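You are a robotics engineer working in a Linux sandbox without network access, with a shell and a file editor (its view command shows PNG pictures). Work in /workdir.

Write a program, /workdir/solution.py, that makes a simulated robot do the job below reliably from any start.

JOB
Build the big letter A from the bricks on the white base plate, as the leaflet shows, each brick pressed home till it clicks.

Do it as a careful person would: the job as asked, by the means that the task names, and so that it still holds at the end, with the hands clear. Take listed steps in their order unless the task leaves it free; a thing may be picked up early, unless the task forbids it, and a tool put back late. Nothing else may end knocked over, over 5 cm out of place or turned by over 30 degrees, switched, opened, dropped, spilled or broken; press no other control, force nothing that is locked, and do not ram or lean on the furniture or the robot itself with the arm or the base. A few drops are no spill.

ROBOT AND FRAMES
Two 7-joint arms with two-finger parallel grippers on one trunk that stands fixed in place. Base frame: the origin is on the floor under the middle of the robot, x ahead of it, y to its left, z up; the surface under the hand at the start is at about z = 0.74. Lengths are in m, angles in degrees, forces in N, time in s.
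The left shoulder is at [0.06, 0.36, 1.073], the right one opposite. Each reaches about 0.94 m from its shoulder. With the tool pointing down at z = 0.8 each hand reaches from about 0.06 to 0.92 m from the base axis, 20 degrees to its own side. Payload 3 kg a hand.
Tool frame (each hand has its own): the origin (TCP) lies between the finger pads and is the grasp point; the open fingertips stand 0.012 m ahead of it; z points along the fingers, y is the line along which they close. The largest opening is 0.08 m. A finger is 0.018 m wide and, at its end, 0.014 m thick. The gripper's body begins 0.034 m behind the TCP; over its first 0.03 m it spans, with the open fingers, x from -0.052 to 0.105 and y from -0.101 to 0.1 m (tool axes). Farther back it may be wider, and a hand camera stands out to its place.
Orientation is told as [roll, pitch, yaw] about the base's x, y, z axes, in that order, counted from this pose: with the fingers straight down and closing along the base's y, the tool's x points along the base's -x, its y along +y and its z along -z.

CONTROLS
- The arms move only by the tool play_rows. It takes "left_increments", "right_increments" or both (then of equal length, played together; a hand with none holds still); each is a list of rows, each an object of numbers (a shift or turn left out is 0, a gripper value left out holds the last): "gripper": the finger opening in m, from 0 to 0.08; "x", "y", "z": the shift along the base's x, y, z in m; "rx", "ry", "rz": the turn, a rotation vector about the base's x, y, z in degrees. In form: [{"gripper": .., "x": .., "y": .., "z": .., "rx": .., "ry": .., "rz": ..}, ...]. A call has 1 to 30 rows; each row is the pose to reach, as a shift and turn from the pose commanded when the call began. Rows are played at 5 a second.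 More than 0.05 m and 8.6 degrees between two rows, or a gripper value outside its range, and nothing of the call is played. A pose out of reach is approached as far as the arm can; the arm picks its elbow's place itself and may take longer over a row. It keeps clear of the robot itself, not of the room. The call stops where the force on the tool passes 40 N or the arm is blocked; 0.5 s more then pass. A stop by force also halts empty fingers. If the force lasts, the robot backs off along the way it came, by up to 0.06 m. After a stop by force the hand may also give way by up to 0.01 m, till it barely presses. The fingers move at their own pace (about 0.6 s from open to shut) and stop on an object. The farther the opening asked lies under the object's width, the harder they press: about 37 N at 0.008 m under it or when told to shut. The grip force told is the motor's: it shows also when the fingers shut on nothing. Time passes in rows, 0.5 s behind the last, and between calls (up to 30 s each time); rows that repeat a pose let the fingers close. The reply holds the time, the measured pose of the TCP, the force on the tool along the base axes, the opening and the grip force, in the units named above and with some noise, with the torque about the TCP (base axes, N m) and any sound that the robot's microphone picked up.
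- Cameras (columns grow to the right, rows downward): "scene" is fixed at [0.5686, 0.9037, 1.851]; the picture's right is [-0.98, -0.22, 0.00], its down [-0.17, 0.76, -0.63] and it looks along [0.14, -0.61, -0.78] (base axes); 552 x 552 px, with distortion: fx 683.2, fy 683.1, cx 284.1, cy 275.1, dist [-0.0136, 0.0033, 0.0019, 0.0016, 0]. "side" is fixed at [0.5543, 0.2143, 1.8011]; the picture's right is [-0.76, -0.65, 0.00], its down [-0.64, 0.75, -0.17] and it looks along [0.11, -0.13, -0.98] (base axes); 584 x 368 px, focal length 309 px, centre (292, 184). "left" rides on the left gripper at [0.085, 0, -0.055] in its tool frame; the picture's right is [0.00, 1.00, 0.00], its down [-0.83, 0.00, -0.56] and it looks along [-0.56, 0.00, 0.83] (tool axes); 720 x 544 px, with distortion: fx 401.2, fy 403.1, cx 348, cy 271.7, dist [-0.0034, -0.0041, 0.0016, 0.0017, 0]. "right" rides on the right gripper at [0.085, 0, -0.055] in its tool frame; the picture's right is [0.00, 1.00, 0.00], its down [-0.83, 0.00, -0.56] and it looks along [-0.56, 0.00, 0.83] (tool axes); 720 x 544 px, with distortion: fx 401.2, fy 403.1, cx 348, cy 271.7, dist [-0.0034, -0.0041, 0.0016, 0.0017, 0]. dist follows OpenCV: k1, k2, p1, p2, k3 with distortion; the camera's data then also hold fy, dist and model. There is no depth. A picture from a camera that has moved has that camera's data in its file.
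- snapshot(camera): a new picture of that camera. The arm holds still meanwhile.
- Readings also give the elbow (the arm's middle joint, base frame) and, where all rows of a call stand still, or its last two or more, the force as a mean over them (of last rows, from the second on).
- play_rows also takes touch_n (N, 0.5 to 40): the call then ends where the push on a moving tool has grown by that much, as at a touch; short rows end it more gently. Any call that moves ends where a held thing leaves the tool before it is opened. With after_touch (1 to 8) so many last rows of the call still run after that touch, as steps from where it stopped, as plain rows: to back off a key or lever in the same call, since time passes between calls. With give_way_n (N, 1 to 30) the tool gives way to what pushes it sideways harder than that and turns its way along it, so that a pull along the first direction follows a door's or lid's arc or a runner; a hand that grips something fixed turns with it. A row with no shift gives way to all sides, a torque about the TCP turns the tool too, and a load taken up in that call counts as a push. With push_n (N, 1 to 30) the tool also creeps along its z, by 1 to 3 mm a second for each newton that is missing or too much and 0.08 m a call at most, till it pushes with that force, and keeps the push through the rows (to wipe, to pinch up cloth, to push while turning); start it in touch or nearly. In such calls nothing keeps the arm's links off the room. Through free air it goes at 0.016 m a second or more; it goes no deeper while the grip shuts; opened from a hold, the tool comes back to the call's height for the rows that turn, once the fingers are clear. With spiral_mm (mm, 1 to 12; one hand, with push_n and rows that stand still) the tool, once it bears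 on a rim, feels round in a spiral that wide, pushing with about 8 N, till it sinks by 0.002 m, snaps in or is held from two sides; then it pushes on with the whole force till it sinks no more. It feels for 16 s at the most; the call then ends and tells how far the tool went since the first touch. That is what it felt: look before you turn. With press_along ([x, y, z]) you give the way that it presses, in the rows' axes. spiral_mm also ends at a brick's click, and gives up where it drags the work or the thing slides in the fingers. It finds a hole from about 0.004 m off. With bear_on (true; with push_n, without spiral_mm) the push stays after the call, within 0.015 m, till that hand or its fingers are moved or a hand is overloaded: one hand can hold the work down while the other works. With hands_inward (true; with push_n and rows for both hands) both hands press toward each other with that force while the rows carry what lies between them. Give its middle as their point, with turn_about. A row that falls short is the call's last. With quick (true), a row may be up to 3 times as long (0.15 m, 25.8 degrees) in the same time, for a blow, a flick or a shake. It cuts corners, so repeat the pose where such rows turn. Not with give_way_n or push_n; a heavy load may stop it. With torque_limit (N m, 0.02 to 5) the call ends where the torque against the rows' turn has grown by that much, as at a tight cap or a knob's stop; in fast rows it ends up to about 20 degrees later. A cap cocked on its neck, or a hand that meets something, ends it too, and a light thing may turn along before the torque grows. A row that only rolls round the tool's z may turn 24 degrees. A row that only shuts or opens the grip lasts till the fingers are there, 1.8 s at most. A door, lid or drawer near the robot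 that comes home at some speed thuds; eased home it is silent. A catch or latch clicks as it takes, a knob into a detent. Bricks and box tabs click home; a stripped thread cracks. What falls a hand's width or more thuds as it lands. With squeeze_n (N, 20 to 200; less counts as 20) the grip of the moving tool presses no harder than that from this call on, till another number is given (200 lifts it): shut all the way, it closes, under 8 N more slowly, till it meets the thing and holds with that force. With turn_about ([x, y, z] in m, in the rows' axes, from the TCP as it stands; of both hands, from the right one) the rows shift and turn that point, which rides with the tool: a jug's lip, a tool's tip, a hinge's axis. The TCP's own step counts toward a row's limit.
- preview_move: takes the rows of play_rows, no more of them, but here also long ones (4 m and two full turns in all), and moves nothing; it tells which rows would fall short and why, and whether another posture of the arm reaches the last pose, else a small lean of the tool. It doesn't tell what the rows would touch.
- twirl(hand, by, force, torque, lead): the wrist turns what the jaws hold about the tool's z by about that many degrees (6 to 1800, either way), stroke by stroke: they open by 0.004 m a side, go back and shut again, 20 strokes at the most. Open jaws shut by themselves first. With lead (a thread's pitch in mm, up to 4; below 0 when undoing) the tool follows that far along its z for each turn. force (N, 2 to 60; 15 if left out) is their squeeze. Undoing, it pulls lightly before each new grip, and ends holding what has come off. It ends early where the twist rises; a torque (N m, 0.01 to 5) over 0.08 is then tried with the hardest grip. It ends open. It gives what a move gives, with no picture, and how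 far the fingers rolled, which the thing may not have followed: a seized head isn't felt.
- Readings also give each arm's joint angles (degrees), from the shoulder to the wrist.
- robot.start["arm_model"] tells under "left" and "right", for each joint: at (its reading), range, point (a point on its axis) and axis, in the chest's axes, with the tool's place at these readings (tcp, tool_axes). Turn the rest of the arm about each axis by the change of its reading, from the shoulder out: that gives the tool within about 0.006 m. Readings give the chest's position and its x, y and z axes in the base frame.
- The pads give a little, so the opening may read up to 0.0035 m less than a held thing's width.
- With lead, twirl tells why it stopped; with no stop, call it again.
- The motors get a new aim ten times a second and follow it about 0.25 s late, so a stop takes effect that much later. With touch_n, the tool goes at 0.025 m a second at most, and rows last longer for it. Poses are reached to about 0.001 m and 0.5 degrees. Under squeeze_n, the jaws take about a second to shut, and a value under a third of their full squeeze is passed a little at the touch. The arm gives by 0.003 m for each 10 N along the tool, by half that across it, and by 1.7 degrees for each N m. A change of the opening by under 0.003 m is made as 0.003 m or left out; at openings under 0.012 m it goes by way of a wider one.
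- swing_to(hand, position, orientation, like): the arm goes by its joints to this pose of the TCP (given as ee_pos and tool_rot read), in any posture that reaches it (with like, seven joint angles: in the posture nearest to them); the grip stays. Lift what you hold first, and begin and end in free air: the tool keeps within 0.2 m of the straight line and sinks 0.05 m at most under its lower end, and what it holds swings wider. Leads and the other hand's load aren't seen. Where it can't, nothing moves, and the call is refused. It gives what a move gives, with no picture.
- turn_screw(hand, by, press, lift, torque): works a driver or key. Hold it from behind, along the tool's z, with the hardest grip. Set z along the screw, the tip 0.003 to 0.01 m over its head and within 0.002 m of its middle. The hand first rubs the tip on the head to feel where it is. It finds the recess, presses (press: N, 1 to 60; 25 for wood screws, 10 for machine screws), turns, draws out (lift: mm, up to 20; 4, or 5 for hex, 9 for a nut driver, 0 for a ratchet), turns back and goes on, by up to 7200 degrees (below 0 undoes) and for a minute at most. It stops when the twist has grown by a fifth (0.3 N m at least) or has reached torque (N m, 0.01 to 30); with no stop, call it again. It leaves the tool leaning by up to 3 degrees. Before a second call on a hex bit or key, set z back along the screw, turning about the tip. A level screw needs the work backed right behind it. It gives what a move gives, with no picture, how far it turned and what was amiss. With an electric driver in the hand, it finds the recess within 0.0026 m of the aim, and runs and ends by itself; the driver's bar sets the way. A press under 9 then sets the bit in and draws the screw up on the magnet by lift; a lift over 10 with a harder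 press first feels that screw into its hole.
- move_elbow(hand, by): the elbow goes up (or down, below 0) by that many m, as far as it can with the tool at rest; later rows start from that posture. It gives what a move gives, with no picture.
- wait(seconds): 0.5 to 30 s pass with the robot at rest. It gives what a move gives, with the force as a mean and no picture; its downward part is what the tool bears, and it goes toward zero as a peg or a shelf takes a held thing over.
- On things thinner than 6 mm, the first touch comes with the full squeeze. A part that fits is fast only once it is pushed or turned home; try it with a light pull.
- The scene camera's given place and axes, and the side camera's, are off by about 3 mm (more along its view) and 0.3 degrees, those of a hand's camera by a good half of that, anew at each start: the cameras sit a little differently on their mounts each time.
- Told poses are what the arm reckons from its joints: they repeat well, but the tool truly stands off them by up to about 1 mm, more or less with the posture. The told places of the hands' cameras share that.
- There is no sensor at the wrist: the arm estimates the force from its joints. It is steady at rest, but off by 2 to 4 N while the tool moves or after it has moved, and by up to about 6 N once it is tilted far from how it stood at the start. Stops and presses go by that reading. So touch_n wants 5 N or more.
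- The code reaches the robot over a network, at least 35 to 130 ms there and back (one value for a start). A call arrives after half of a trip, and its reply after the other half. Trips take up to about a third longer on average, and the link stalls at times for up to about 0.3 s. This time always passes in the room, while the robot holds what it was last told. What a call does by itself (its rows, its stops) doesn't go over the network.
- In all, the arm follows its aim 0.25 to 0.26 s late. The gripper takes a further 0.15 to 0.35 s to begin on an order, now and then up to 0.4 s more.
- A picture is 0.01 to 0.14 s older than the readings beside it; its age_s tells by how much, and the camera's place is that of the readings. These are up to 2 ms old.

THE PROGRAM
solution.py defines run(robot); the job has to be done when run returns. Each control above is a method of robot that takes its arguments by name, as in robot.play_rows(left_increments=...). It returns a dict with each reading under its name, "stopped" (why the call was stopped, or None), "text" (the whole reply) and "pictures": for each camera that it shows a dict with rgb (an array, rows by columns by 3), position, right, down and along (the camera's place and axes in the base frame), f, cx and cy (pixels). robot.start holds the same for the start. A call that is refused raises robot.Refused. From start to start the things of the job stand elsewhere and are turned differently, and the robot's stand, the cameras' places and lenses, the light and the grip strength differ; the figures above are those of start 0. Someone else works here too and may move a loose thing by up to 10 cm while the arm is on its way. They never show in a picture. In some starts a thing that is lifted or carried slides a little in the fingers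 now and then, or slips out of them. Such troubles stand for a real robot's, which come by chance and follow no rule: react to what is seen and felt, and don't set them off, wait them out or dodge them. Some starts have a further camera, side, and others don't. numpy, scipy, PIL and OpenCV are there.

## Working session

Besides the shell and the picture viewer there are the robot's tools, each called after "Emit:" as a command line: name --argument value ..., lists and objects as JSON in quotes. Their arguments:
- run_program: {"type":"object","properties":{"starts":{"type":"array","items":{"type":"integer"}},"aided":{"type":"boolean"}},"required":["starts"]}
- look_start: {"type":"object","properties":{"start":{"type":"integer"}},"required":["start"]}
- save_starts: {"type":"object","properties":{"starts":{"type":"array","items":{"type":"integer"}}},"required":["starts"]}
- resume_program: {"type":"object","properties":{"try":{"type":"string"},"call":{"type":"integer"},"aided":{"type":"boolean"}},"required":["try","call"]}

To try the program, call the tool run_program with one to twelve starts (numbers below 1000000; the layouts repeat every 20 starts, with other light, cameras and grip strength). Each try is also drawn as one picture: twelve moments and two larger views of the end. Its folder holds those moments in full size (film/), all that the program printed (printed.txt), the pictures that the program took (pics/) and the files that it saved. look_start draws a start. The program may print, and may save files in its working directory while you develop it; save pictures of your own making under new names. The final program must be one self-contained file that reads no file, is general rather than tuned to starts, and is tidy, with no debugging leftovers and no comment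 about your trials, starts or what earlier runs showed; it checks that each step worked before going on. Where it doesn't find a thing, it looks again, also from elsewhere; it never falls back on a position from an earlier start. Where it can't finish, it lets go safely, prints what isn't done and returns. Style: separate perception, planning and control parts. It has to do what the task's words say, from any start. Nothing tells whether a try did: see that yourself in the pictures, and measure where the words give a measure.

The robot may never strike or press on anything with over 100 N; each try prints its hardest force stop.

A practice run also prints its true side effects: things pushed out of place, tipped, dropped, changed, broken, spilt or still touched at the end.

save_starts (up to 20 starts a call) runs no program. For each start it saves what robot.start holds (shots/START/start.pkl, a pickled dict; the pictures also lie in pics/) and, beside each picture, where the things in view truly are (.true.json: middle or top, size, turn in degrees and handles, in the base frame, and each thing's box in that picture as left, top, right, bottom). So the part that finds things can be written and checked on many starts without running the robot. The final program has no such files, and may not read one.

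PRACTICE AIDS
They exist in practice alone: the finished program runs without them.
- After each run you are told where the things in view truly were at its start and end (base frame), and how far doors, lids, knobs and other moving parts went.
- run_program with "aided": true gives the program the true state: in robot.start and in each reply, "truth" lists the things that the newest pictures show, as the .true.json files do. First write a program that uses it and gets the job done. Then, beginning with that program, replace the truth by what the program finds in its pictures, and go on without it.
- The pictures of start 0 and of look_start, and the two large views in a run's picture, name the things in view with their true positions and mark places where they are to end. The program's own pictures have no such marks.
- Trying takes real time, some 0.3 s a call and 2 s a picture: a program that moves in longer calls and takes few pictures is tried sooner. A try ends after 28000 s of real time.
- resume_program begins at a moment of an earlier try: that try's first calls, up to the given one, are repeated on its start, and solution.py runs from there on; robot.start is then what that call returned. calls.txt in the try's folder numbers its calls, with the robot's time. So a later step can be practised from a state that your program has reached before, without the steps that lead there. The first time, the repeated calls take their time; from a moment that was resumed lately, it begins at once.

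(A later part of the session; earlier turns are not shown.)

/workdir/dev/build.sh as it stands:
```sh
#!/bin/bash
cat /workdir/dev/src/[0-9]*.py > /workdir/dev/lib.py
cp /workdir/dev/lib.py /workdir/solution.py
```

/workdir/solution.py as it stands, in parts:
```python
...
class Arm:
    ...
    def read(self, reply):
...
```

```bash
cd /workdir && cat dev/src/40_plan.py dev/src/50_arm.py
```

```text
# ============================================================ planning

ARM_LENGTH = 0.708                      # from shoulder to wrist, with the elbow still a little bent
WRIST_BEHIND, WRIST_ASIDE = 0.207, 0.088
MOST_ROLL, MOST_TILT = 150, 56          # of the tool: from its last joint's middle, and from straight down
MOST_ACROSS = 0.27                      # how far a hand goes into the other one's half of the table
GRIP_HEIGHT = 0.018                     # of the TCP over an upright brick's underside

Grasp = namedtuple("Grasp", "hold width cost")      # hold: the tool's pose in the brick's frame
Plan = namedtuple("Plan", "cost arm brick grasp opening goal final")    # final: the goal is in the letter


class Solids:
    """A set of boxes, packed for telling distances."""

    def __init__(self, boxes):
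        self.middles = np.array([apply(T, (low + high) / 2) for T, low, high in boxes]).reshape(-1, 3)
        self.halves = np.array([(high - low) / 2 for _, low, high in boxes]).reshape(-1, 3)
        self.axes = np.array([T[:3, :3].T for T, _, _ in boxes]).reshape(-1, 3, 3)
        self.corners = np.array([corners_of(box) for box in boxes]).reshape(-1, 3)
        self.radii = np.linalg.norm(self.halves, axis=1)

    def gaps(self, others, T=np.eye(4), most=0.03):
        """How far each box, moved by T, is from the others (by separating axes); below 0 where they overlap."""
        between = others.middles - apply(T, self.middles)[:, None]
        i, j = np.nonzero(np.linalg.norm(between, axis=-1) - self.radii[:, None] - others.radii < most)
        own, theirs = self.axes[i] @ T[:3, :3].T, others.axes[j]
        crossed = np.cross(own[:, :, None], theirs[:, None]).reshape(-1, 9, 3)
        axes = np.concatenate([own, theirs, unit(crossed + 1e-9 * Z)], 1)
        extents = sum(np.sum(np.abs(axes @ sides.transpose(0, 2, 1)) * halves[:, None], -1)
                      for sides, halves in ((own, self.halves[i]), (theirs, others.halves[j])))
        gaps = np.full(len(self.radii), most)
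        np.minimum.at(gaps, i, (np.abs(np.sum(axes * between[i, j][:, None], -1)) - extents).max(1))
        return gaps


def gap(box, others):
    return Solids([box]).gaps(Solids(others))[0]


@functools.cache
def hand(opening):
    return Solids(hand_boxes(np.eye(4), opening))


def strain(arm, tools):
    """A cost for each of an array of tool poses: 0 where the arm is at ease, infinite where it can't get there."""
    z = tools[:, :3, 2]
    back = arm.shoulder - (tools[:, :3, 3] - WRIST_BEHIND * z)
    aside = unit(back - np.sum(back * z, 1, keepdims=True) * z)
    stretch = np.linalg.norm(back - WRIST_ASIDE * aside, axis=1)
    roll = np.degrees(np.arctan2(np.sum(aside * tools[:, :3, 1], 1), np.sum(aside * tools[:, :3, 0], 1)))
    roll = np.abs(wrap(roll - arm.middle_roll))
    tilt = np.degrees(np.arccos(np.clip(-z[:, 2], -1, 1)))
    across = -arm.outward * tools[:, 1, 3]
    cost = (np.maximum(stretch - 0.675, 0) / 0.01 + np.maximum(roll - 100, 0) / 30 + tilt / 12
            + np.maximum(across - 0.08, 0) / 0.04)
    possible = (stretch < ARM_LENGTH) & (roll < MOST_ROLL) & (tilt < MOST_TILT) & (across < MOST_ACROSS)
    return np.where(possible, cost, np.inf)


@functools.cache
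def grasps_of(shape, for_building):
    """The ways to hold a brick between two opposite faces. For building it is held high, from above,
    and near its middle."""
    a, b, _ = shape.high
    middle = -0.005 * shape.sloped
    along = [middle, -0.002] if shape.sloped else [0, -0.004, 0.004, -0.008, 0.008, -0.013, 0.013]
    across, heights = [0, -0.005, 0.005], [GRIP_HEIGHT]
    angles = [0, -10, 10, -20, 20, -28, 28]
    if not for_building:
        along = [middle, -0.010, 0.002] if shape.sloped else [0, -0.008, 0.008, 0.008 - a, a - 0.008]
        heights, angles = [GRIP_HEIGHT, 0.0115, 0.0055], [base + step for base in range(0, 360, 90)
                                                           for step in (0, -18, 18, -36, 36, 45)]
    faces = [(np.eye(3), 2 * b, grid(along, [0], heights))]
    if shape is SHORT or (shape.sloped and not for_building):
        faces.append((turn(Z, 90), 2 * a, grid([0], across, [0.004] if shape.sloped else heights)))
    if not for_building:
        thickness = BRICK_H + STUD_H
        faces.append((turn(X, 90), thickness, grid([-0.008] if shape.sloped else along, across, [thickness / 2])))
    grasps = []
    for rank, (axes, width, points) in enumerate(faces):
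        for point, angle, half in itertools.product(points, angles, SHORT.turns):
            hold = pose(point, axes @ turn(Y, angle) @ DOWN) @ half
            if for_building:    # the fingertips stay as high as straight ones, over the studs below
                hold = shifted(hold, (GRIP_HEIGHT - FINGERTIP - apply(hold, hand(width).corners[:16])[:, 2].min()) * Z)
            off_middle = 0 if for_building else min(np.hypot(point[0] - middle, point[1]), 0.02)
            if hand(width).gaps(Solids([shape.box(np.eye(4))]), hold)[4:].min() > 0.003:
                grasps.append(Grasp(hold, width, 1.5 * rank + off_middle / 0.008))
    return grasps


def opening_for(tool, width, obstacles, extras):
    """The widest of the openings (so much more than the width) at which the hand is clear, or None."""
    def clear(opening):
        gaps = hand(opening).gaps(obstacles, tool, 0.005)
        return gaps[:2].min() > 0.0005 and gaps[2:].min() > 0.003

    return next((width + extra for extra in extras if clear(width + extra)), None) if clear(width) else None


def grasp_costs(arms, brick, grasps):
    """For each arm and grasp, the cost of holding a brick as it lies; infinite if the hand would meet the floor."""
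    tools = brick.pose @ np.array([grasp.hold for grasp in grasps])
    lowest = (tools[:, 2, :3] @ hand(0.05).corners.T).min(1) + tools[:, 2, 3]
    return np.where(lowest > min(brick.foot, TABLE_Z + 0.006) + 0.001, [strain(arm, tools) for arm in arms], np.inf)


def transfers(arms, brick, goals, obstacles, press_point=None, limit=400):
    """The plans that take a brick to one of the goal poses in one grasp, the best first.
    A brick that is to be built in is best held over the middle of the studs that it goes on: the press point."""
    if not goals:
        return
    final = press_point is not None
    grasps = grasps_of(brick.shape, final)
    picks = brick.pose @ np.array([grasp.hold for grasp in grasps])
    effort = [np.linalg.norm((picks - arm.pose)[:, :3] * (0.3, 0.3, 0.3, 5), axis=(1, 2)) for arm in arms]
    taking = grasp_costs(arms, brick, grasps) + effort + [grasp.cost for grasp in grasps]
    totals = taking + np.array([grasp_costs(arms, Brick(brick.kind, goal), grasps) for goal in goals])
    if final:
        grips = np.array([apply(goal, [grasp.hold[:3, 3] for grasp in grasps]) for goal in goals])
        totals += np.linalg.norm((grips - press_point)[:, None, :, :2], axis=-1) / 0.006
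    openings, waiting = {}, []
    for flat in np.argsort(totals, axis=None)[:np.isfinite(totals).sum()]:
        g, a, i = np.unravel_index(flat, totals.shape)
        while waiting and waiting[0].cost <= totals[g, a, i]:
            yield waiting.pop(0)
        if i not in openings:
            openings[i] = opening_for(picks[i], grasps[i].width, obstacles, (0.024, 0.016, 0.010, 0.006))
        limit -= bool(openings[i])
        if limit < 0:
            break
        if openings[i] and opening_for(goals[g] @ grasps[i].hold, grasps[i].width, obstacles, [0.012]):
            tight = max(0.016 - (openings[i] - grasps[i].width), 0) / 0.003
            plan = Plan(totals[g, a, i] + tight, arms[a], brick, grasps[i], openings[i], goals[g], final)
            bisect.insort(waiting, plan, key=lambda one: one.cost)
    yield from waiting


def lying_poses(shape, base, point, obstacles):
    """The poses, all round, in which a shape lies on that face at a point with room about it."""
    body = Solids([shape.box(np.eye(4))])
    poses = (shape.resting(turn(Z, yaw) @ swing(base, -Z), point) for yaw in range(0, 360, 20))
    return [T for T in poses if body.gaps(obstacles, T)[0] > 0.008]


def free_spots(scene, obstacles, near, count=12):
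    """Points in the trays and on the table between them that have the most room about them."""
    corners = np.vstack([corners_of(box) for tray in scene.trays for box in rim_boxes(tray)]
                        + [corners_of(PLATE.box(scene.plate))])
    outline = ConvexHull(corners[:, :2])
    points = raster(outline.min_bound, outline.max_bound, 0.015, TABLE_Z).reshape(-1, 3)
    points = points[np.max(points[:, :2] @ outline.equations[:, :2].T + outline.equations[:, 2], 1) < -0.035]
    room = Solids([Box(pose(point), np.zeros(3), 0.03 * Z) for point in points]).gaps(obstacles, most=0.08)
    spots = []
    for point in points[np.argsort(0.04 * np.linalg.norm(points - near, axis=1) - room)]:
        if len(spots) < count and all(np.linalg.norm(point - other) > 0.04 for other in spots):
            spots.append(np.r_[point[:2], scene.floor_at(point)])
    return spots


def lowest_face(brick):
    return min([-Z, Z, Y, -Y, X, -X], key=lambda face: brick.pose[2, :3] @ face)


def leavings(arm, goals, obstacles):
    """Those of the goal poses at which an arm can leave its brick as it holds it, the easiest first."""
    tools = np.array(goals).reshape(-1, 4, 4) @ inverse(arm.held.pose)
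    costs = strain(arm, tools) + [angle_between(tool, arm.pose) / 1000 for tool in tools]
    for i in np.argsort(costs)[:np.isfinite(costs).sum()]:
        tool = shifted(tools[i], 0.0022 * Z)      # the brick can go the last of its way without the fingers
        lowest = apply(tool, hand(WIDE_OPEN).corners)[:, 2].min()
        clear = hand(arm.opening + 0.012).gaps(obstacles, tool, 0.005).min() > -0.0003
        if clear and lowest > min(Brick(arm.held.kind, goals[i]).foot, TABLE_Z + TRAY_FLOOR):
            yield goals[i]


def ways_to_put_down(arm, scene):
    """Poses at which the held brick can be left for now: upright if that is possible, at last as it is held."""
    obstacles, brick = Solids(scene.obstacles()), arm.held.carried(arm.pose)
    spots = free_spots(scene, obstacles, brick.middle)
    for base, spot in itertools.product((-Z, lowest_face(brick)), spots):
        yield from itertools.islice(leavings(arm, lying_poses(brick.shape, base, spot, obstacles), obstacles), 2)
    yield from (brick.shape.resting(brick.pose[:3, :3], spot) for spot in spots)


class Planner:
    """Finds what to do next for one place in the letter."""

    def __init__(self, arms, scene, slot):
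        self.arms, self.scene, self.kind, self.goal = arms, scene, slot.kind, slot.carried(scene.plate)
        self.press_point = apply(self.goal.pose, np.vstack(supports(slot)).mean(0))

    def building(self, brick, obstacles):
        goals = [self.goal.pose @ half for half in brick.shape.turns]
        return transfers(self.arms, brick, goals, obstacles, self.press_point)

    def righting_in_place(self, brick, obstacles):
        poses = lying_poses(brick.shape, -Z, np.r_[brick.middle[:2], brick.foot], obstacles)
        return transfers(self.arms, brick, poses, obstacles)

    def laying(self, brick, base, obstacles, onward=None):
        """The plans that lay a brick on that face at a free spot from which `onward` has a plan."""
        for spot in free_spots(self.scene, obstacles, brick.middle):
            poses = lying_poses(brick.shape, base, spot, obstacles)
            if any(transfers(self.arms, brick, poses, obstacles)):
                poses = [T for T in poses if onward is None or any(onward(Brick(brick.kind, T), obstacles))]
                yield from itertools.islice(transfers(self.arms, brick, poses, obstacles), 2)

    def plans(self):
        """The most direct ways first: build a brick in; lay it upright where it can be built in from;
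        turn it part of the way; move a neighbour out of its way."""
        scene = self.scene
        on_plate = [brick for brick in scene.loose if scene.on_model(brick)]
        bricks = [brick for brick in scene.loose if brick.kind == self.kind]
        bricks = {brick: Solids(scene.obstacles(brick)) for brick in [b for b in bricks if b in on_plate] or bricks}
        yield from heapq.merge(*(self.building(*entry) for entry in bricks.items()
                                 if gap(self.goal.box, [other.box for other in on_plate if other is not entry[0]]) > 0),
                               key=lambda plan: plan.cost)
        for brick, obstacles in bricks.items():
            yield from self.laying(brick, -Z, obstacles, self.building)
        for brick, obstacles in bricks.items():
            for base in (Y, -Y, -X, X) if tilt_of(brick.pose) > 30 else ():
                yield from self.laying(brick, base, obstacles, self.righting_in_place)
        near = [other for other in scene.loose if other not in bricks
                and (other in on_plate or gap(other.box, [brick.box for brick in bricks]) < 0.025)]
        for brick in near + list(bricks):
            yield from self.laying(brick, lowest_face(brick), Solids(scene.obstacles(brick)))


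def poking(arm, point):
    """The tool's pose at which the shut fingertips rest on a point: turned as it is, or leaning out if it is far."""
    outwards = turn(Z, heading(point - arm.shoulder))
    tools = []
    for R in [swing(arm.aim[:3, 2], -Z) @ arm.aim[:3, :3]] + [outwards @ turn(Y, -lean) @ DOWN for lean in range(0, 29, 4)]:
        tips = hand(0.0).corners[:16] @ R.T
        tools.append(pose(point - tips[tips[:, 2] < tips[:, 2].min() + 0.002].mean(0), R))
    return tools[np.argmin(strain(arm, np.array(tools)) + np.linspace(0, 0.1, len(tools)))]


def glide(arm, start, goal, step=0.045):
    """Tool poses on the straight way from one to another, turning the way that the arm's last joint allows."""
    def yaw_of(T):
        easy = heading(T[:3, 3] - arm.shoulder) + arm.middle_roll
        return easy + wrap(heading((swing(T[:3, 2], -Z) @ T[:3, :3] @ DOWN)[:, 0]) - easy)

    first, last = yaw_of(start), yaw_of(goal)
    lean = np.degrees(np.arccos(np.clip(start[:3, 2] @ goal[:3, 2], -1, 1)))
    count = int(max(distance(start, goal) / step, np.hypot(1.3 * lean, 1.2 * (last - first)) / 8.0)) + 1
    return [pose((1 - f) * start[:3, 3] + f * goal[:3, 3],
                 swing(-Z, unit((1 - f) * start[:3, 2] + f * goal[:3, 2])) @ turn(Z, first + f * (last - first)) @ DOWN)
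            for f in np.arange(1, count + 1) / count]


def route(arm, start, goal, obstacles, held=None):
    """Waypoints from one tool pose to another: up, across with the hand and its load clear of all, and down."""
    points = np.vstack([hand(WIDE_OPEN).corners] + ([held.hull] if held else []))
    corners = np.vstack([np.linspace(*corners_of(box)[ends], 8) for box in obstacles for ends in ([1, 7], [3, 5])]
                        + [np.empty((0, 3))])
    height = 0.0
    for T in [start] + glide(arm, start, goal, 0.02):
        placed = apply(T, points)
        below = placed[:, 2] - T[2, 3]
        radii = np.linalg.norm(placed[:, :2] - T[:2, 3], axis=1)
        near = np.linalg.norm(corners[:, None, :2] - T[:2, 3], axis=-1) < radii + 0.03
        height = max(height, TABLE_Z + 0.03 - below.min(), np.max((corners[:, 2:] - below)[near], initial=0))
    height += 0.012
    up, over = (shifted(T, max(height - T[2, 3], 0) * Z) for T in (start, goal))
    return [T for T, end in ((up, start), (over, goal)) if distance(T, end) > 0.002] + [goal]


def parking(arm):
    return pose((0.46, 0.64 * arm.outward, 1.05), turn(Z, 35 * arm.outward) @ DOWN)


def viewpoint(x, y, z=1.08, lean=20):
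    return pose((x, y, z), turn(Y, lean) @ DOWN)


# ============================================================ control

JOINT_STIFFNESS = 3000                  # N m for each radian, at the shoulder, the elbow and the wrist
GIVE_ACROSS, GIVE_ALONG = 0.00015, 0.0003   # m for each N, of the tool itself
HARDEST_PRESS = 36
PARKED_POSTURE = [-35, -10, 0, 135, 0, 55, 0]


class Setback(Exception):
    """A step didn't work; the job looks again and makes a new plan."""


class HeldUp(Setback):
    """An arm met something, or fell short, on a way that was taken to be free."""


class Arm:
    """One arm with its gripper and camera."""

    def __init__(self, robot, side):
        self.robot, self.side = robot, side
        self.outward = 1 if side == "left" else -1
        model = robot.start["arm_model"][side]
        self.shoulder = np.add(robot.start["chest position"], np.array(model["point"][0]) @ robot.start["chest axes"])
        self.middle_roll = self.outward * np.mean(model["range"][-1])   # the arms mirror each other
        self.mount = self.white = None
        self.held = None        # the brick in the fingers, in the tool's frame
        self.clicks = 0
        self.read(robot.start)
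        self.aim = self.pose    # the commanded pose, from which rows count

    def read(self, reply):
        rotation = Rotation.from_euler("xyz", reply[f"{self.side}_tool_rot"], degrees=True).as_matrix()
        self.pose = pose(reply[f"{self.side}_ee_pos"], rotation @ DOWN)
        self.opening, self.squeeze = reply[f"{self.side}_grip_width"], reply[f"{self.side}_grasp_force"]
        self.force = np.array(reply[f"{self.side}_wrist_force"])
        self.joints, self.elbow = list(reply[f"{self.side}_joint angles"]), reply[f"{self.side}_elbow"]
        self.stopped = reply.get("stopped")
        self.text = reply.get("text")
        log("joints", CALLS[0], self.side, self.joints, np.round(self.pose[:3, 3], 2))

    def call(self, control, **arguments):
        """Use one of the robot's controls, and count the clicks heard meanwhile."""
        try:
            reply = getattr(self.robot, control)(**arguments)
        except self.robot.Refused as refusal:
            raise Setback(f"{control} was refused: {refusal}") from refusal
        self.clicks += "click" in str(reply.get("heard"))
        if reply.get("heard"): note(f"    heard {reply['heard']} in {control}")
        return reply

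    def rows(self, poses, opening=None):
        grip = {} if opening is None else {"gripper": float(opening)}
        rows, last = [], np.zeros(3)
        for T in poses:
            change = change_between(self.aim, T)
            if np.linalg.norm(change[3:] - last) > 180:     # a turn goes on past half a revolution
                change[3:] -= 360 * unit(change[3:])
            last = change[3:]
            rows.append(dict(zip(("x", "y", "z", "rx", "ry", "rz"), change.tolist()), **grip))
        return {f"{self.side}_increments": rows}

    def play(self, poses, opening=None, **options):
        """Play one call's rows, and notice if the held brick has left the fingers."""
        self.read(self.call("play_rows", **self.rows(poses, opening), **options))
        self.aim = self.pose if self.stopped else poses[-1]
        if self.stopped and not options: note("    STOP " + self.stopped[:110])
        if self.held and self.opening < 0.012:
            raise Setback(f"the {self.held.name} slipped out of the fingers")

    def move(self, *waypoints, opening=None):
        """Go through free air, lingering for a row at each corner."""
        poses = []
        for start, goal in zip((self.aim,) + waypoints, waypoints):
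            poses += poses[-1:] + glide(self, start, goal)
        while poses:
            count = len(poses) if len(poses) <= 30 else min(30, len(poses) - 4)
            self.play(poses[:count], opening)
            short = distance(self.pose, self.aim)
            if short > 0.0015: note(f"    short {short*1000:.1f} {angle_between(self.pose, self.aim):.1f} " + self.text[-300:] * bool(short > 0.003))
            self.aim = blend(self.aim, self.pose, 1.0 if short > 0.003 else 0.2)
            if self.stopped or short > 0.008:
                raise HeldUp(f"the {self.side} arm was held up: {self.stopped or 'it fell short'}")
            poses = poses[count:]
            if poses:
                poses = glide(self, self.aim, poses[0]) + poses[1:]

    def is_wound(self):
        """Whether the shoulder's joints have wandered against each other, towards their ends."""
        return abs(self.joints[2]) > 45

    def swing_to(self, goal, posture):
        orientation = Rotation.from_matrix(goal[:3, :3] @ DOWN).as_euler("xyz", degrees=True)
        self.read(self.call("swing_to", hand=self.side, position=goal[:3, 3].tolist(),
                            orientation=orientation.tolist(), like=posture))
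        self.aim = self.pose

    def can_move(self, *waypoints):
        poses = [T for start, goal in zip((self.aim,) + waypoints, waypoints) for T in glide(self, start, goal)]
        picked = np.unique(np.linspace(0, len(poses) - 1, 30).round().astype(int))
        try:
            preview = self.call("preview_move", **self.rows([poses[i] for i in picked]))
        except Setback:
            return False
        if "short" in preview["text"]: note("    " + preview["text"][:200])
        return f"{self.side} hand would fall short" not in preview

    def rise(self, height):
        self.move(shifted(self.aim, height * Z))

    def feel_down(self, goal, force, step):
        """Go slowly to a pose, but stop at a touch."""
        self.play(glide(self, self.aim, goal, max(step, distance(self.aim, goal) / 28)), touch_n=force)

    def give(self):
        """How far the tool is shifted and turned by each newton with which the work pushes it up."""
        tip, along = self.pose[:3, 3], self.pose[:3, 2]
        levers = tip - np.array([self.shoulder, self.elbow, tip - WRIST_BEHIND * along])
        turns = np.cross(levers, Z) / JOINT_STIFFNESS
        shift = np.cross(turns, levers).sum(0) + GIVE_ACROSS * Z + (GIVE_ALONG - GIVE_ACROSS) * along[2] * along
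        return np.r_[shift, np.degrees(turns.sum(0))]

    def press(self, touch, force, most, seat=None):
        """From the pose at which the tool touches, push down with that force, then ever harder till there is
        a click, and ease off again. The aim leans against the arm's give, so that the push is straight."""
        clicks, give = self.clicks, self.give()
        sunk, poses = 0.0, glide(self, self.aim, touch, 0.001)
        for _ in range(7):
            force = min(force, most)
            goal = shifted(nudged(touch, -force * give, np.zeros(3)), -sunk * Z)
            poses += glide(self, (poses or [self.aim])[-1], goal, 0.0016)
            self.play(poses + poses[-1:])
            note("pressed", self, seat)
            log("press", repr([self.side, force, self.aim.tolist(), self.pose.tolist(), self.force.tolist(), list(self.elbow), touch.tolist()]))
            if self.clicks > clicks or self.stopped or self.force[2] > most - 2:
                break
            sunk, force, poses = sunk + (force - self.force[2]) * give[2], force + 6, []
        rest = shifted(self.pose, 0.0002 * Z)
        self.play([blend(self.aim, rest, 0.6), rest])

    def grip(self, opening):
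        self.play([self.aim], opening)

    def release(self, opening):
        self.held = None
        self.grip(opening)

    def look(self):
        """A new picture of the hand's camera; the first one with open fingers also calibrates it."""
        picture = self.call("snapshot", camera=self.side)["pictures"][self.side]
        remember(self)
        if self.white is None:
            self.white = white_of(View(picture))
        if self.mount is None and self.opening > WIDE_OPEN - 0.0002:
            self.mount = mount_of(View(picture))
        view = View(picture, CAMERA_MOUNT if self.mount is None else self.mount, self.white)
        return view.without(Box(T, low - 0.0015, high + 0.0015) for T, low, high in finger_boxes(view.tool, self.opening))

    def past_load(self, view):
        """The view with the held brick as a blocker."""
        return view.without([self.held.carried(view.tool).box] if self.held else [])
```

```bash
cd /workdir && cat dev/src/60_job.py dev/src/90_debug.py
```

```text
# ============================================================ the job

LOOKOUTS = [(0.50, 0.27), (0.62, 0.20), (0.44, 0.40), (0.50, 0.0), (0.66, 0.38), (0.38, 0.14), (0.70, 0.04)]
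LOOK_HEIGHT, HOVER_HEIGHT = 0.08, 0.04
ATTEMPTS = 14           # tries at one place in the letter
PROBES = [(0, 0), (0, 0), (-0.4, 0), (0.4, 0), (0, -0.4), (0, 0.4), (-0.8, 0)]    # mm off the aim, try by try
SIGHT_BIAS = 0.0002     # by which a seat looks nearer to the camera than the held brick does
HOME = 0.002            # a brick that is higher than this over its seat hasn't gone down its studs
STUD_FORCE = 3.3        # about what it takes to press one stud home
MOST_HOLD_UPS = 5


class Impasse(Exception):
    """The job can't be finished."""


class Builder:
    def __init__(self, robot):
        self.arms = [Arm(robot, "left"), Arm(robot, "right")]
        self.scene = Scene()
        self.hold_ups = 0
        self.silent = []        # the bricks that went down without a click

    # ---- getting about

    def park(self, arm):
        """Take a hand out to its side, and undo there what the arm's joints have wandered."""
        way = self.way_to(arm, parking(arm))
        by_rows = not arm.is_wound() or arm.can_move(*way)
        if by_rows:
            arm.move(*way)
        else:
            arm.rise(max(way[-1][2, 3] - arm.pose[2, 3], 0))
        if arm.is_wound() or not by_rows:
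            note(f"    unwinding {arm.side} {arm.joints} {by_rows}")
            arm.swing_to(parking(arm), PARKED_POSTURE)
            note(f"    unwound {arm.joints}")

    def unwind(self):
        for arm in self.arms:
            if arm.is_wound() and not arm.held:
                note(f"    wound {arm.side} {arm.joints}")
                with contextlib.suppress(Setback):
                    self.park(arm)

    def make_room(self, arm, *goals):
        """Park the other hand unless it is up in the air and far enough from where this one goes."""
        other = self.arms[arm is self.arms[0]]
        clear = min(0.6, 0.42 + max(other.outward * T[1, 3] for T in goals))
        if other.outward * other.pose[1, 3] < clear or other.pose[2, 3] < 0.95:
            self.park(other)

    def way_to(self, arm, goal):
        return route(arm, arm.aim, goal, self.scene.obstacles(), arm.held)

    def travel(self, arm, goal):
        """Bring a hand somewhere over the table, with the other one out of the way."""
        self.make_room(arm, goal)
        arm.move(*self.way_to(arm, goal), opening=None if arm.held else WIDE_OPEN)

    def views(self, near=None):
        """Pictures from one place after another: first about a point, then all over the table."""
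        places = [(arm, viewpoint(x, arm.outward * y)) for x, y in LOOKOUTS for arm in self.arms]
        if near is not None:
            arm = self.arms[int(near[1] < 0)]
            places = [(arm, viewpoint(np.clip(near[0] + dx, 0.35, 0.7), near[1] + dy, 1.04, 10))
                      for dx, dy in ((-0.06, 0), (0.02, 0.08), (0.02, -0.08))] + places
        for arm, place in places:
            self.unwind()
            self.make_room(arm, place)
            if arm.can_move(*self.way_to(arm, place)):
                self.travel(arm, place)
                note(f"    view {arm.side} {np.round(place[:3, 3], 2)} missing {[k.colour + k.shape.name for k in self.scene.missing()]}")
                yield arm.past_load(arm.look())

    def survey(self, enough, near=None):
        """Look at the table till enough is known; says whether it is."""
        views = self.views(near)
        while not enough() and (view := next(views, None)):
            self.scene.see_trays(view)
            self.scene.find_build(view)
            self.scene.see_bricks(view)
        return enough()

    def search(self, kind, near=None):
        """Look for a brick that isn't where it was, at last also as one that may have fallen over."""
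        scene, looks = self.scene, itertools.count()

        def found():
            if next(looks) == 2:
                scene.tumbled.add(kind)
            return scene.surplus(kind) == 0

        self.survey(found, near)

    # ---- taking a brick

    def choose(self, slot):
        """The best plan for a place in the letter that the arm can truly follow, or None."""
        for plan in itertools.islice(Planner(self.arms, self.scene, slot).plans(), 30):
            arm, hold = plan.arm, plan.grasp.hold
            pick, obstacles = plan.brick.pose @ hold, self.scene.obstacles(plan.brick)
            onward = route(arm, pick, plan.goal @ hold, obstacles, Brick(plan.brick.kind, inverse(hold)))
            self.make_room(arm, pick, onward[-1])
            if arm.can_move(*route(arm, arm.aim, pick, obstacles), *onward):
                return plan
            note(f"    preview refused {arm.side} {describe(plan)}")
        return None

    def approach(self, slot):
        """Bring the open hand just over a brick, looking on the way; returns the plan for it as last seen."""
        scene, stage, aim = self.scene, 0, None
        self.unwind()
        for _ in range(8):
            plan = self.choose(slot)
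            if plan is None:
                scene.felt, scene.loose = [], [brick for brick in scene.loose if brick.kind != slot.kind]
                self.search(slot.kind)
                raise Setback(f"no way was found to take a {slot.name}")
            arm, pick = plan.arm, plan.brick.pose @ plan.grasp.hold
            as_aimed = (stage and plan.brick in scene.fresh and arm is aim[0] and angle_between(pick, aim[1]) < 30
                        and distance(pick, aim[1]) < (0.03 if stage == 1 else 0.015))
            if stage and not as_aimed:
                note(f"    not as aimed at stage {stage}: fresh {plan.brick in scene.fresh} {distance(pick, aim[1]):.3f} {angle_between(pick, aim[1]):.0f}")
            stage, aim = stage + 1 if as_aimed else 1, (arm, pick)
            if stage == 3:
                return plan
            if stage == 1:
                self.travel(arm, pick @ pose((0.02, 0, -LOOK_HEIGHT)))
            else:
                arm.move(shifted(pick, 0.032 * Z), opening=max(plan.opening, 0.06))
            before = scene.surplus(plan.brick.kind)
            scene.see_bricks(arm.look())
            if scene.surplus(plan.brick.kind) < before:
                note("    target gone")
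                self.search(plan.brick.kind, plan.brick.middle)
                stage = 0
        raise Setback(f"no {slot.name} could be seen well enough")

    def pick(self, plan):
        arm, brick = plan.arm, plan.brick
        tool = brick.pose @ plan.grasp.hold
        arm.move(shifted(tool, 0.028 * Z), opening=plan.opening)
        if abs(arm.opening - plan.opening) > 0.002:
            arm.grip(plan.opening)
        arm.feel_down(tool, 8, 0.005)
        if arm.pose[2, 3] - tool[2, 3] > 0.003:
            self.scene.felt += under_fingertips(arm.pose, arm.opening)
            raise Setback(f"the fingers met something over the {brick.name}")
        arm.grip(0.0)
        if abs(arm.opening + 0.001 - plan.grasp.width) > 0.003:
            note(f"    opening {arm.opening}")
            arm.release(plan.opening)
            arm.rise(0.04)
            raise Setback(f"the fingers didn't close on the {brick.name} as planned")
        self.scene.loose.remove(brick)
        self.scene.felt = []
        held = brick.carried(inverse(arm.pose))
        arm.held = held.carried(pose(-held.middle[1] * Y))

    def measure_held(self, arm, view):
        """Update the held brick's pose from a picture."""
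        held = fit_held(view.without(brick.box for brick in self.scene.structure()), arm.held)
        if held is None:
            raise Setback(f"the {arm.held.name} can't be made out in the fingers")
        slid = np.linalg.norm(held.hull - arm.held.hull, axis=1).max()
        if slid > 0.0015:
            note(f"    SLID {slid * 1000:.1f} {np.round(1000 * (held.middle - arm.held.middle), 1)} {np.round(rotvec(held.pose[:3, :3] @ arm.held.pose[:3, :3].T), 1)}")
        arm.held = held

    # ---- leaving a brick

    def lay_down(self, arm, goal):
        """Set the held brick down at a pose and let it go."""
        self.travel(arm, shifted(goal @ inverse(arm.held.pose), 0.03 * Z))
        arm.held = fit_held(arm.look(), arm.held) or arm.held
        tool = goal @ inverse(arm.held.pose)
        arm.move(shifted(tool, 0.01 * Z))
        arm.feel_down(shifted(tool, -0.004 * Z), 5, 0.002)
        note("laid", arm, tool)
        self.let_go(arm)

    def let_go(self, arm):
        laid = arm.held.carried(arm.pose)
        self.scene.loose.append(laid)
        if tilt_of(laid.pose) > 10:
            self.scene.tumbled.add(laid.kind)
        arm.release(arm.opening + 0.013)
        arm.rise(0.05)
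        return laid

    def put_down(self, arm):
        """Free a hand of its brick."""
        for goal in ways_to_put_down(arm, self.scene):
            self.make_room(arm, goal)
            if arm.can_move(*self.way_to(arm, goal @ inverse(arm.held.pose))):
                return self.lay_down(arm, goal)
        raise Setback(f"no place was found to leave the {arm.held.name}")

    # ---- building a brick in

    def seat_pose(self, arm, slot):
        """The tool's pose at which the held brick sits in its place."""
        goals = [slot.carried(self.scene.plate).pose @ half for half in slot.shape.turns]
        for goal in leavings(arm, goals, Solids(self.scene.obstacles())):
            seat = goal @ inverse(arm.held.pose)
            if angle_between(seat, arm.pose) < 5 or arm.can_move(*self.way_to(arm, seat)):
                return seat
        raise Setback(f"the {slot.name} can't be built in as it is held")

    def find_plate(self):
        scene, before = self.scene, self.scene.plate
        if not self.survey(lambda: scene.plate is not before, before[:3, 3]):
            raise Setback("the plate can't be found")

    def hover(self, arm, slot):
        """Hold the brick over its place, a long one to the side of it, and measure both in one picture."""
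        for _ in range(3):
            seat = self.seat_pose(arm, slot)
            aside = 0.045 * seat[:3, 1] * np.sign(seat[:3, 1] @ (arm.shoulder - seat[:3, 3])) * (slot.shape.high[0] > 0.03)
            self.travel(arm, shifted(seat, HOVER_HEIGHT * Z + aside))
            view = arm.look()
            self.measure_held(arm, view)
            if self.scene.follow_build(arm.past_load(view)):
                return
            self.find_plate()
        raise Setback("the plate doesn't look right from near by")

    def set_on(self, arm, slot, probe):
        """Lower the held brick onto its studs, with a last look just over them, and press as hard as
        the grip allows. Returns how high over its seat it then is."""
        seat = self.seat_pose(arm, slot)
        spare = 0.0015 * slot.carried(self.scene.plate).pose[:3, 0] * slot.shape.sloped
        arm.move(shifted(seat, 0.028 * Z + spare), shifted(seat, 0.008 * Z + spare))
        view = arm.look()
        misfit("ready", self, arm, slot, view, seat)
        self.measure_held(arm, view)
        fit = fit_build(arm.past_load(view), self.scene.built, self.scene.plate, 0.002)
        if fit:
            self.scene.plate = blend(self.scene.plate, fit.pose, 0.7)
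        seat = self.seat_pose(arm, slot) @ pose((probe[0] / 1000 - SIGHT_BIAS, probe[1] / 1000, 0))
        arm.move(shifted(seat, 0.006 * Z))
        note("above", arm, seat)
        force = STUD_FORCE * len(np.vstack(supports(slot)))
        arm.press(shifted(seat, 0.0033 * Z), force, min(0.85 * arm.squeeze, force + 12), seat)
        note("eased", arm, seat)
        misfit("after", self, arm, slot, arm.look(), seat)
        return arm.pose[2, 3] - seat[2, 3]

    def is_caught(self, arm):
        """Try the held brick with a small lift: it is on its studs unless the model is seen to stay behind."""
        level, before = arm.aim, arm.past_load(arm.look())
        arm.rise(0.007)
        if stayed_behind(before, arm.past_load(arm.look()), self.scene.built, self.scene.plate):
            return False
        arm.feel_down(shifted(level, -0.004 * Z), 6, 0.001)
        return True

    def press_on_top(self, arm, point):
        """Press on a point with the shut fingertips; returns how high over it they stayed."""
        tool = poking(arm, point)
        if arm.opening > 0.005:
            arm.grip(0.0)
        arm.move(shifted(tool, 0.02 * Z), shifted(tool, 0.007 * Z))
        arm.feel_down(shifted(tool, -0.008 * Z), 6, 0.001)
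        note("touch", arm, tool)
        arm.press(arm.aim, 24, HARDEST_PRESS, tool)
        height = arm.pose[2, 3] - tool[2, 3]
        arm.rise(0.02)
        return height

    def press_home(self, arm, slot, clicks, height=np.inf):
        """Let go of a brick that is on its studs, and press on it, over each support in turn,
        till it is down and a click was heard since `clicks` were counted."""
        scene, laid = self.scene, self.let_go(arm)
        points = [apply(slot.carried(scene.plate).pose, (studs[:, 0].mean() - 0.005 * slot.shape.sloped, 0, BRICK_H + STUD_H))
                  for studs in supports(slot)]
        heights = [height if len(points) == 1 else np.inf] * len(points)
        for i in list(range(len(points))) * 3:
            if arm.clicks > clicks and max(heights) < HOME:
                break
            heights[i] = self.press_on_top(arm, points[i])
        if max(heights) > HOME:
            raise Setback(f"the {slot.name} didn't go down its studs")
        scene.loose.remove(laid)
        scene.built.append(slot)
        if arm.clicks == clicks:
            self.silent.append(slot)

    def build_in(self, arm, slot):
        """Get the held brick onto its studs, with a slightly different aim each time that it misses them."""
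        for probe in PROBES:
            self.hover(arm, slot)
            clicks = arm.clicks
            height = self.set_on(arm, slot, probe)
            if height < HOME or self.is_caught(arm):
                return self.press_home(arm, slot, clicks, height)
            note("MISSED")
        raise Setback(f"the {slot.name} doesn't find its studs")

    def confirm(self, arm, slot):
        """See the new brick in its place, from elsewhere if need be; else find where it has got to."""
        scene, view = self.scene, arm.look()
        if scene.shows_newest(view, scene.follow_build(view)) or any(
                scene.shows_newest(view, scene.find_build(view)) for view in itertools.islice(self.views(scene.plate[:3, 3]), 5)):
            return
        scene.built.remove(slot)
        self.search(slot.kind, scene.plate[:3, 3])
        if scene.surplus(slot.kind) < 0:
            raise Impasse(f"a {slot.name} was pressed home, but isn't seen in its place")
        raise Setback(f"the {slot.name} came off again")

    # ---- the whole

    def recover(self):
        """Get both hands empty, and find a brick that has fallen."""
        for arm in self.arms:
            if arm.held and arm.opening < 0.012:
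                kind, arm.held = arm.held.kind, None
                note(f"    lost at {np.round(arm.pose[:3, 3], 3)}")
                self.scene.tumbled.add(kind)
                self.search(kind, arm.pose[:3, 3])
                note("    found " + str([(np.round(b.middle, 3), np.round(b.pose[2, :3], 2)) for b in self.scene.loose if b.kind == kind]))
            elif arm.held:
                self.put_down(arm)

    def back_off(self):
        """After a hold-up: both hands up and aside, and a new look at the table."""
        self.hold_ups += 1
        if self.hold_ups > MOST_HOLD_UPS:
            raise Impasse("the arms keep being held up")
        self.withdraw()
        looks = itertools.count()
        self.survey(lambda: next(looks) >= 2)

    def withdraw(self):
        for arm in sorted(self.arms, key=lambda arm: -arm.pose[2, 3]):
            with contextlib.suppress(Setback):
                arm.rise(np.clip(1.0 - arm.pose[2, 3], 0.01, 0.1))
                self.park(arm)

    def persist(self, step):
        """Repeat a step till it says that it is done, putting things in order after each setback."""
        trouble = None
        for _ in range(ATTEMPTS):
            try:
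                if isinstance(trouble, HeldUp):
                    self.back_off()
                trouble = None
                self.recover()
                if step():
                    return
            except Setback as setback:
                print(f"Setback: {setback}.")
                note(f"SETBACK {setback}")
                trouble = setback
        raise Impasse(trouble or "no way was found to go on")

    def take_stock(self):
        scene = self.scene
        self.survey(lambda: scene.plate is not None and len(scene.trays) > 1 and not scene.missing())
        if scene.plate is None:
            raise Setback("the plate can't be found")
        return True

    def work_on(self, slot):
        """Build a brick into a place of the letter, or else move one as a step towards that; says which."""
        if slot in self.scene.built:
            self.confirm(min(self.arms, key=lambda arm: distance(arm.pose, self.scene.plate)), slot)
            return True
        plan = self.approach(slot)
        note(f"{slot.name}: {describe(plan)}")
        self.pick(plan)
        if plan.brick.foot > TABLE_Z + PLATE_H and self.scene.on_model(plan.brick) and self.is_caught(plan.arm):
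            if np.linalg.norm(plan.brick.middle - slot.carried(self.scene.plate).middle) > 0.007:
                self.let_go(plan.arm)
                raise Impasse(f"a {plan.brick.name} is stuck at a wrong place")
            self.press_home(plan.arm, slot, plan.arm.clicks)
        elif plan.final:
            self.build_in(plan.arm, slot)
        else:
            self.lay_down(plan.arm, plan.goal)
        return False

    def build(self):
        try:
            self.persist(self.take_stock)
            for slot in LETTER:
                self.persist(functools.partial(self.work_on, slot))
        except Impasse as impasse:
            print(f"Giving up: {impasse}.")
            with contextlib.suppress(Impasse):
                self.persist(lambda: True)
        self.withdraw()
        left = [slot.name for slot in LETTER if slot not in self.scene.built]
        print(f"Not built in: {', '.join(left)}." if left else "The letter A is built.")
        if self.silent:
            print(f"Pressed down, but not heard to click: {', '.join(slot.name for slot in self.silent)}.")


def run(robot):
    Builder(robot).build()


def jot(*things):
    import os
    if os.path.exists("solution.py") and not os.path.exists("dev"):
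        print(*things, file=open("notes.txt", "a"))
    else:
        print(*things)


def note(text, arm=None, seat=None):
    if arm is None:
        return jot(f"[{CALLS[0]}]", text)
    jot("    %-18s" % text, np.round((arm.pose - seat)[:3, 3] * 1000, 1), np.round(rotvec(arm.pose[:3, :3] @ seat[:3, :3].T), 1),
          arm.force, "stop" * bool(arm.stopped))


def describe(plan):
    pick, leave = plan.brick.pose @ plan.grasp.hold, plan.goal @ plan.grasp.hold
    lean = lambda T: np.degrees(np.arccos(min(-T[2, 2], 1)))
    return (f"{plan.arm.side} {'BUILD' if plan.final else 'LAY'} cost {plan.cost:.1f} open {plan.opening:.3f} hold {np.round(plan.grasp.hold[:3, 3] * 1000)} "
            f"from {np.round(pick[:3, 3], 3)} tilt {lean(pick):.0f} to {np.round(leave[:3, 3], 3)} tilt {lean(leave):.0f}" + ("" if plan.final else f" up {np.round(plan.goal[2, :3])}"))


def misfit(tag, builder, arm, slot, view, seat):
    """Where the picture puts the true seat relative to the aimed one, in tool axes."""
    held = fit_held(view.without(brick.box for brick in builder.scene.structure()), arm.held)
    fit = fit_build(arm.past_load(view), builder.scene.built, builder.scene.plate)
    if held is None or fit is None:
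        return jot(f"    {tag}: held {bool(held)} build {bool(fit)}")
    goal = slot.carried(fit.pose).pose
    now = min([goal @ half @ inverse(held.pose) for half in slot.shape.turns], key=lambda T: angle_between(T, seat))
    base = seat if tag == "ready" else view.tool
    jot(f"    {tag}: seen seat - {'aimed' if tag == 'ready' else 'tool'} (tool axes)", np.round(1000 * (now - base)[:3, 3] @ seat[:3, :3], 2),
          np.round(change_between(base, now)[3:] @ seat[:3, :3], 2), f"hits {fit.hit.sum()} {fit.share():.2f}")


def log(name, *things):
    import os
    if os.path.exists("solution.py") and not os.path.exists("dev"):
        print(*things, file=open(name + ".txt", "a"))


LOOKS, CALLS = [], [0]


def remember(arm):
    import pickle, sys
    scene = BUILDER.scene
    LOOKS.append(dict(side=arm.side, by=sys._getframe(2).f_code.co_name, mount=arm.mount, white=arm.white, opening=arm.opening, call=CALLS[0],
                      held=arm.held and (KINDS.index(arm.held.kind), arm.held.pose), plate=scene.plate, built=len(scene.built), trays=scene.trays,
                      loose=[(KINDS.index(b.kind), b.pose) for b in scene.loose], tumbled=[KINDS.index(k) for k in scene.tumbled]))
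    pickle.dump(LOOKS, open("looks.pkl", "wb"))


class Counted:
    def __init__(self, robot):
        self.robot = robot

    def __getattr__(self, name):
        if name in ("play_rows", "snapshot", "preview_move", "swing_to", "wait", "move_elbow"):
            CALLS[0] += 1
        return getattr(self.robot, name)


def run(robot):
    global BUILDER
    BUILDER = Builder(Counted(robot))
    BUILDER.build()
```

```bash
cd /workdir && bash dev/build.sh && python3 -c "import ast;ast.parse(open('solution.py').read())" && cat dev/mkresume.py && cat dev/ed.py
```

```text
"""mkresume.py RUN CALL [script]: solution.py = lib + the program's state at the picture of that call + script (default: carry on)."""
from util import *
import base64
run,call=sys.argv[1],int(sys.argv[2])
L=looks(run); e=[x for x in L if x['call']<=call][-1]
cal={s:next(((x['mount'],x['white']) for x in L[::-1] if x['side']==s),(None,None)) for s in('left','right')}
blob=base64.b64encode(pickle.dumps((e,cal))).decode()
script=open(sys.argv[3]).read() if len(sys.argv)>3 else "def carry_on(robot, b, arm, slot):\n    b.build()\n"
open('/workdir/solution.py','w').write(open('/workdir/dev/lib.py').read()+f'''

def run(robot):
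    global BUILDER
    import pickle, base64
    e, cal = pickle.loads(base64.b64decode("{blob}"))
    CALLS[0] = {call}
    if "arm_model" not in robot.start:
        robot.start["arm_model"] = {pickle.load(open('/workdir/shots/0/start.pkl','rb'))['arm_model']!r}
    BUILDER = b = Builder(Counted(robot))
    sc = b.scene
    sc.plate, sc.built, sc.trays = e["plate"], LETTER[:e["built"]], e["trays"]
    sc.loose, sc.tumbled = [Brick(KINDS[k], T) for k, T in e["loose"]], {{KINDS[k] for k in e["tumbled"]}}
    for arm in b.arms:
        arm.mount, arm.white = cal[arm.side]
    arm = b.arms[e["side"] == "right"]
    arm.held = e["held"] and Brick(KINDS[e["held"][0]], e["held"][1])
    carry_on(b.arms[0].robot, b, arm, LETTER[min(e["built"], 15)])

'''+script)
print(e['call'],e['by'],e['built'])
def sub(f,a,b,n=1):
    f='/workdir/dev/src/'+f; s=open(f).read(); assert s.count(a)>=1,(f,a); open(f,'w').write(s.replace(a,b) if n==0 else s.replace(a,b,n))
def cut(f,a,b,new):
    f='/workdir/dev/src/'+f; s=open(f).read(); i=s.index(a); j=s.index(b,i) if b else len(s); open(f,'w').write(s[:i]+new+s[j:])
```

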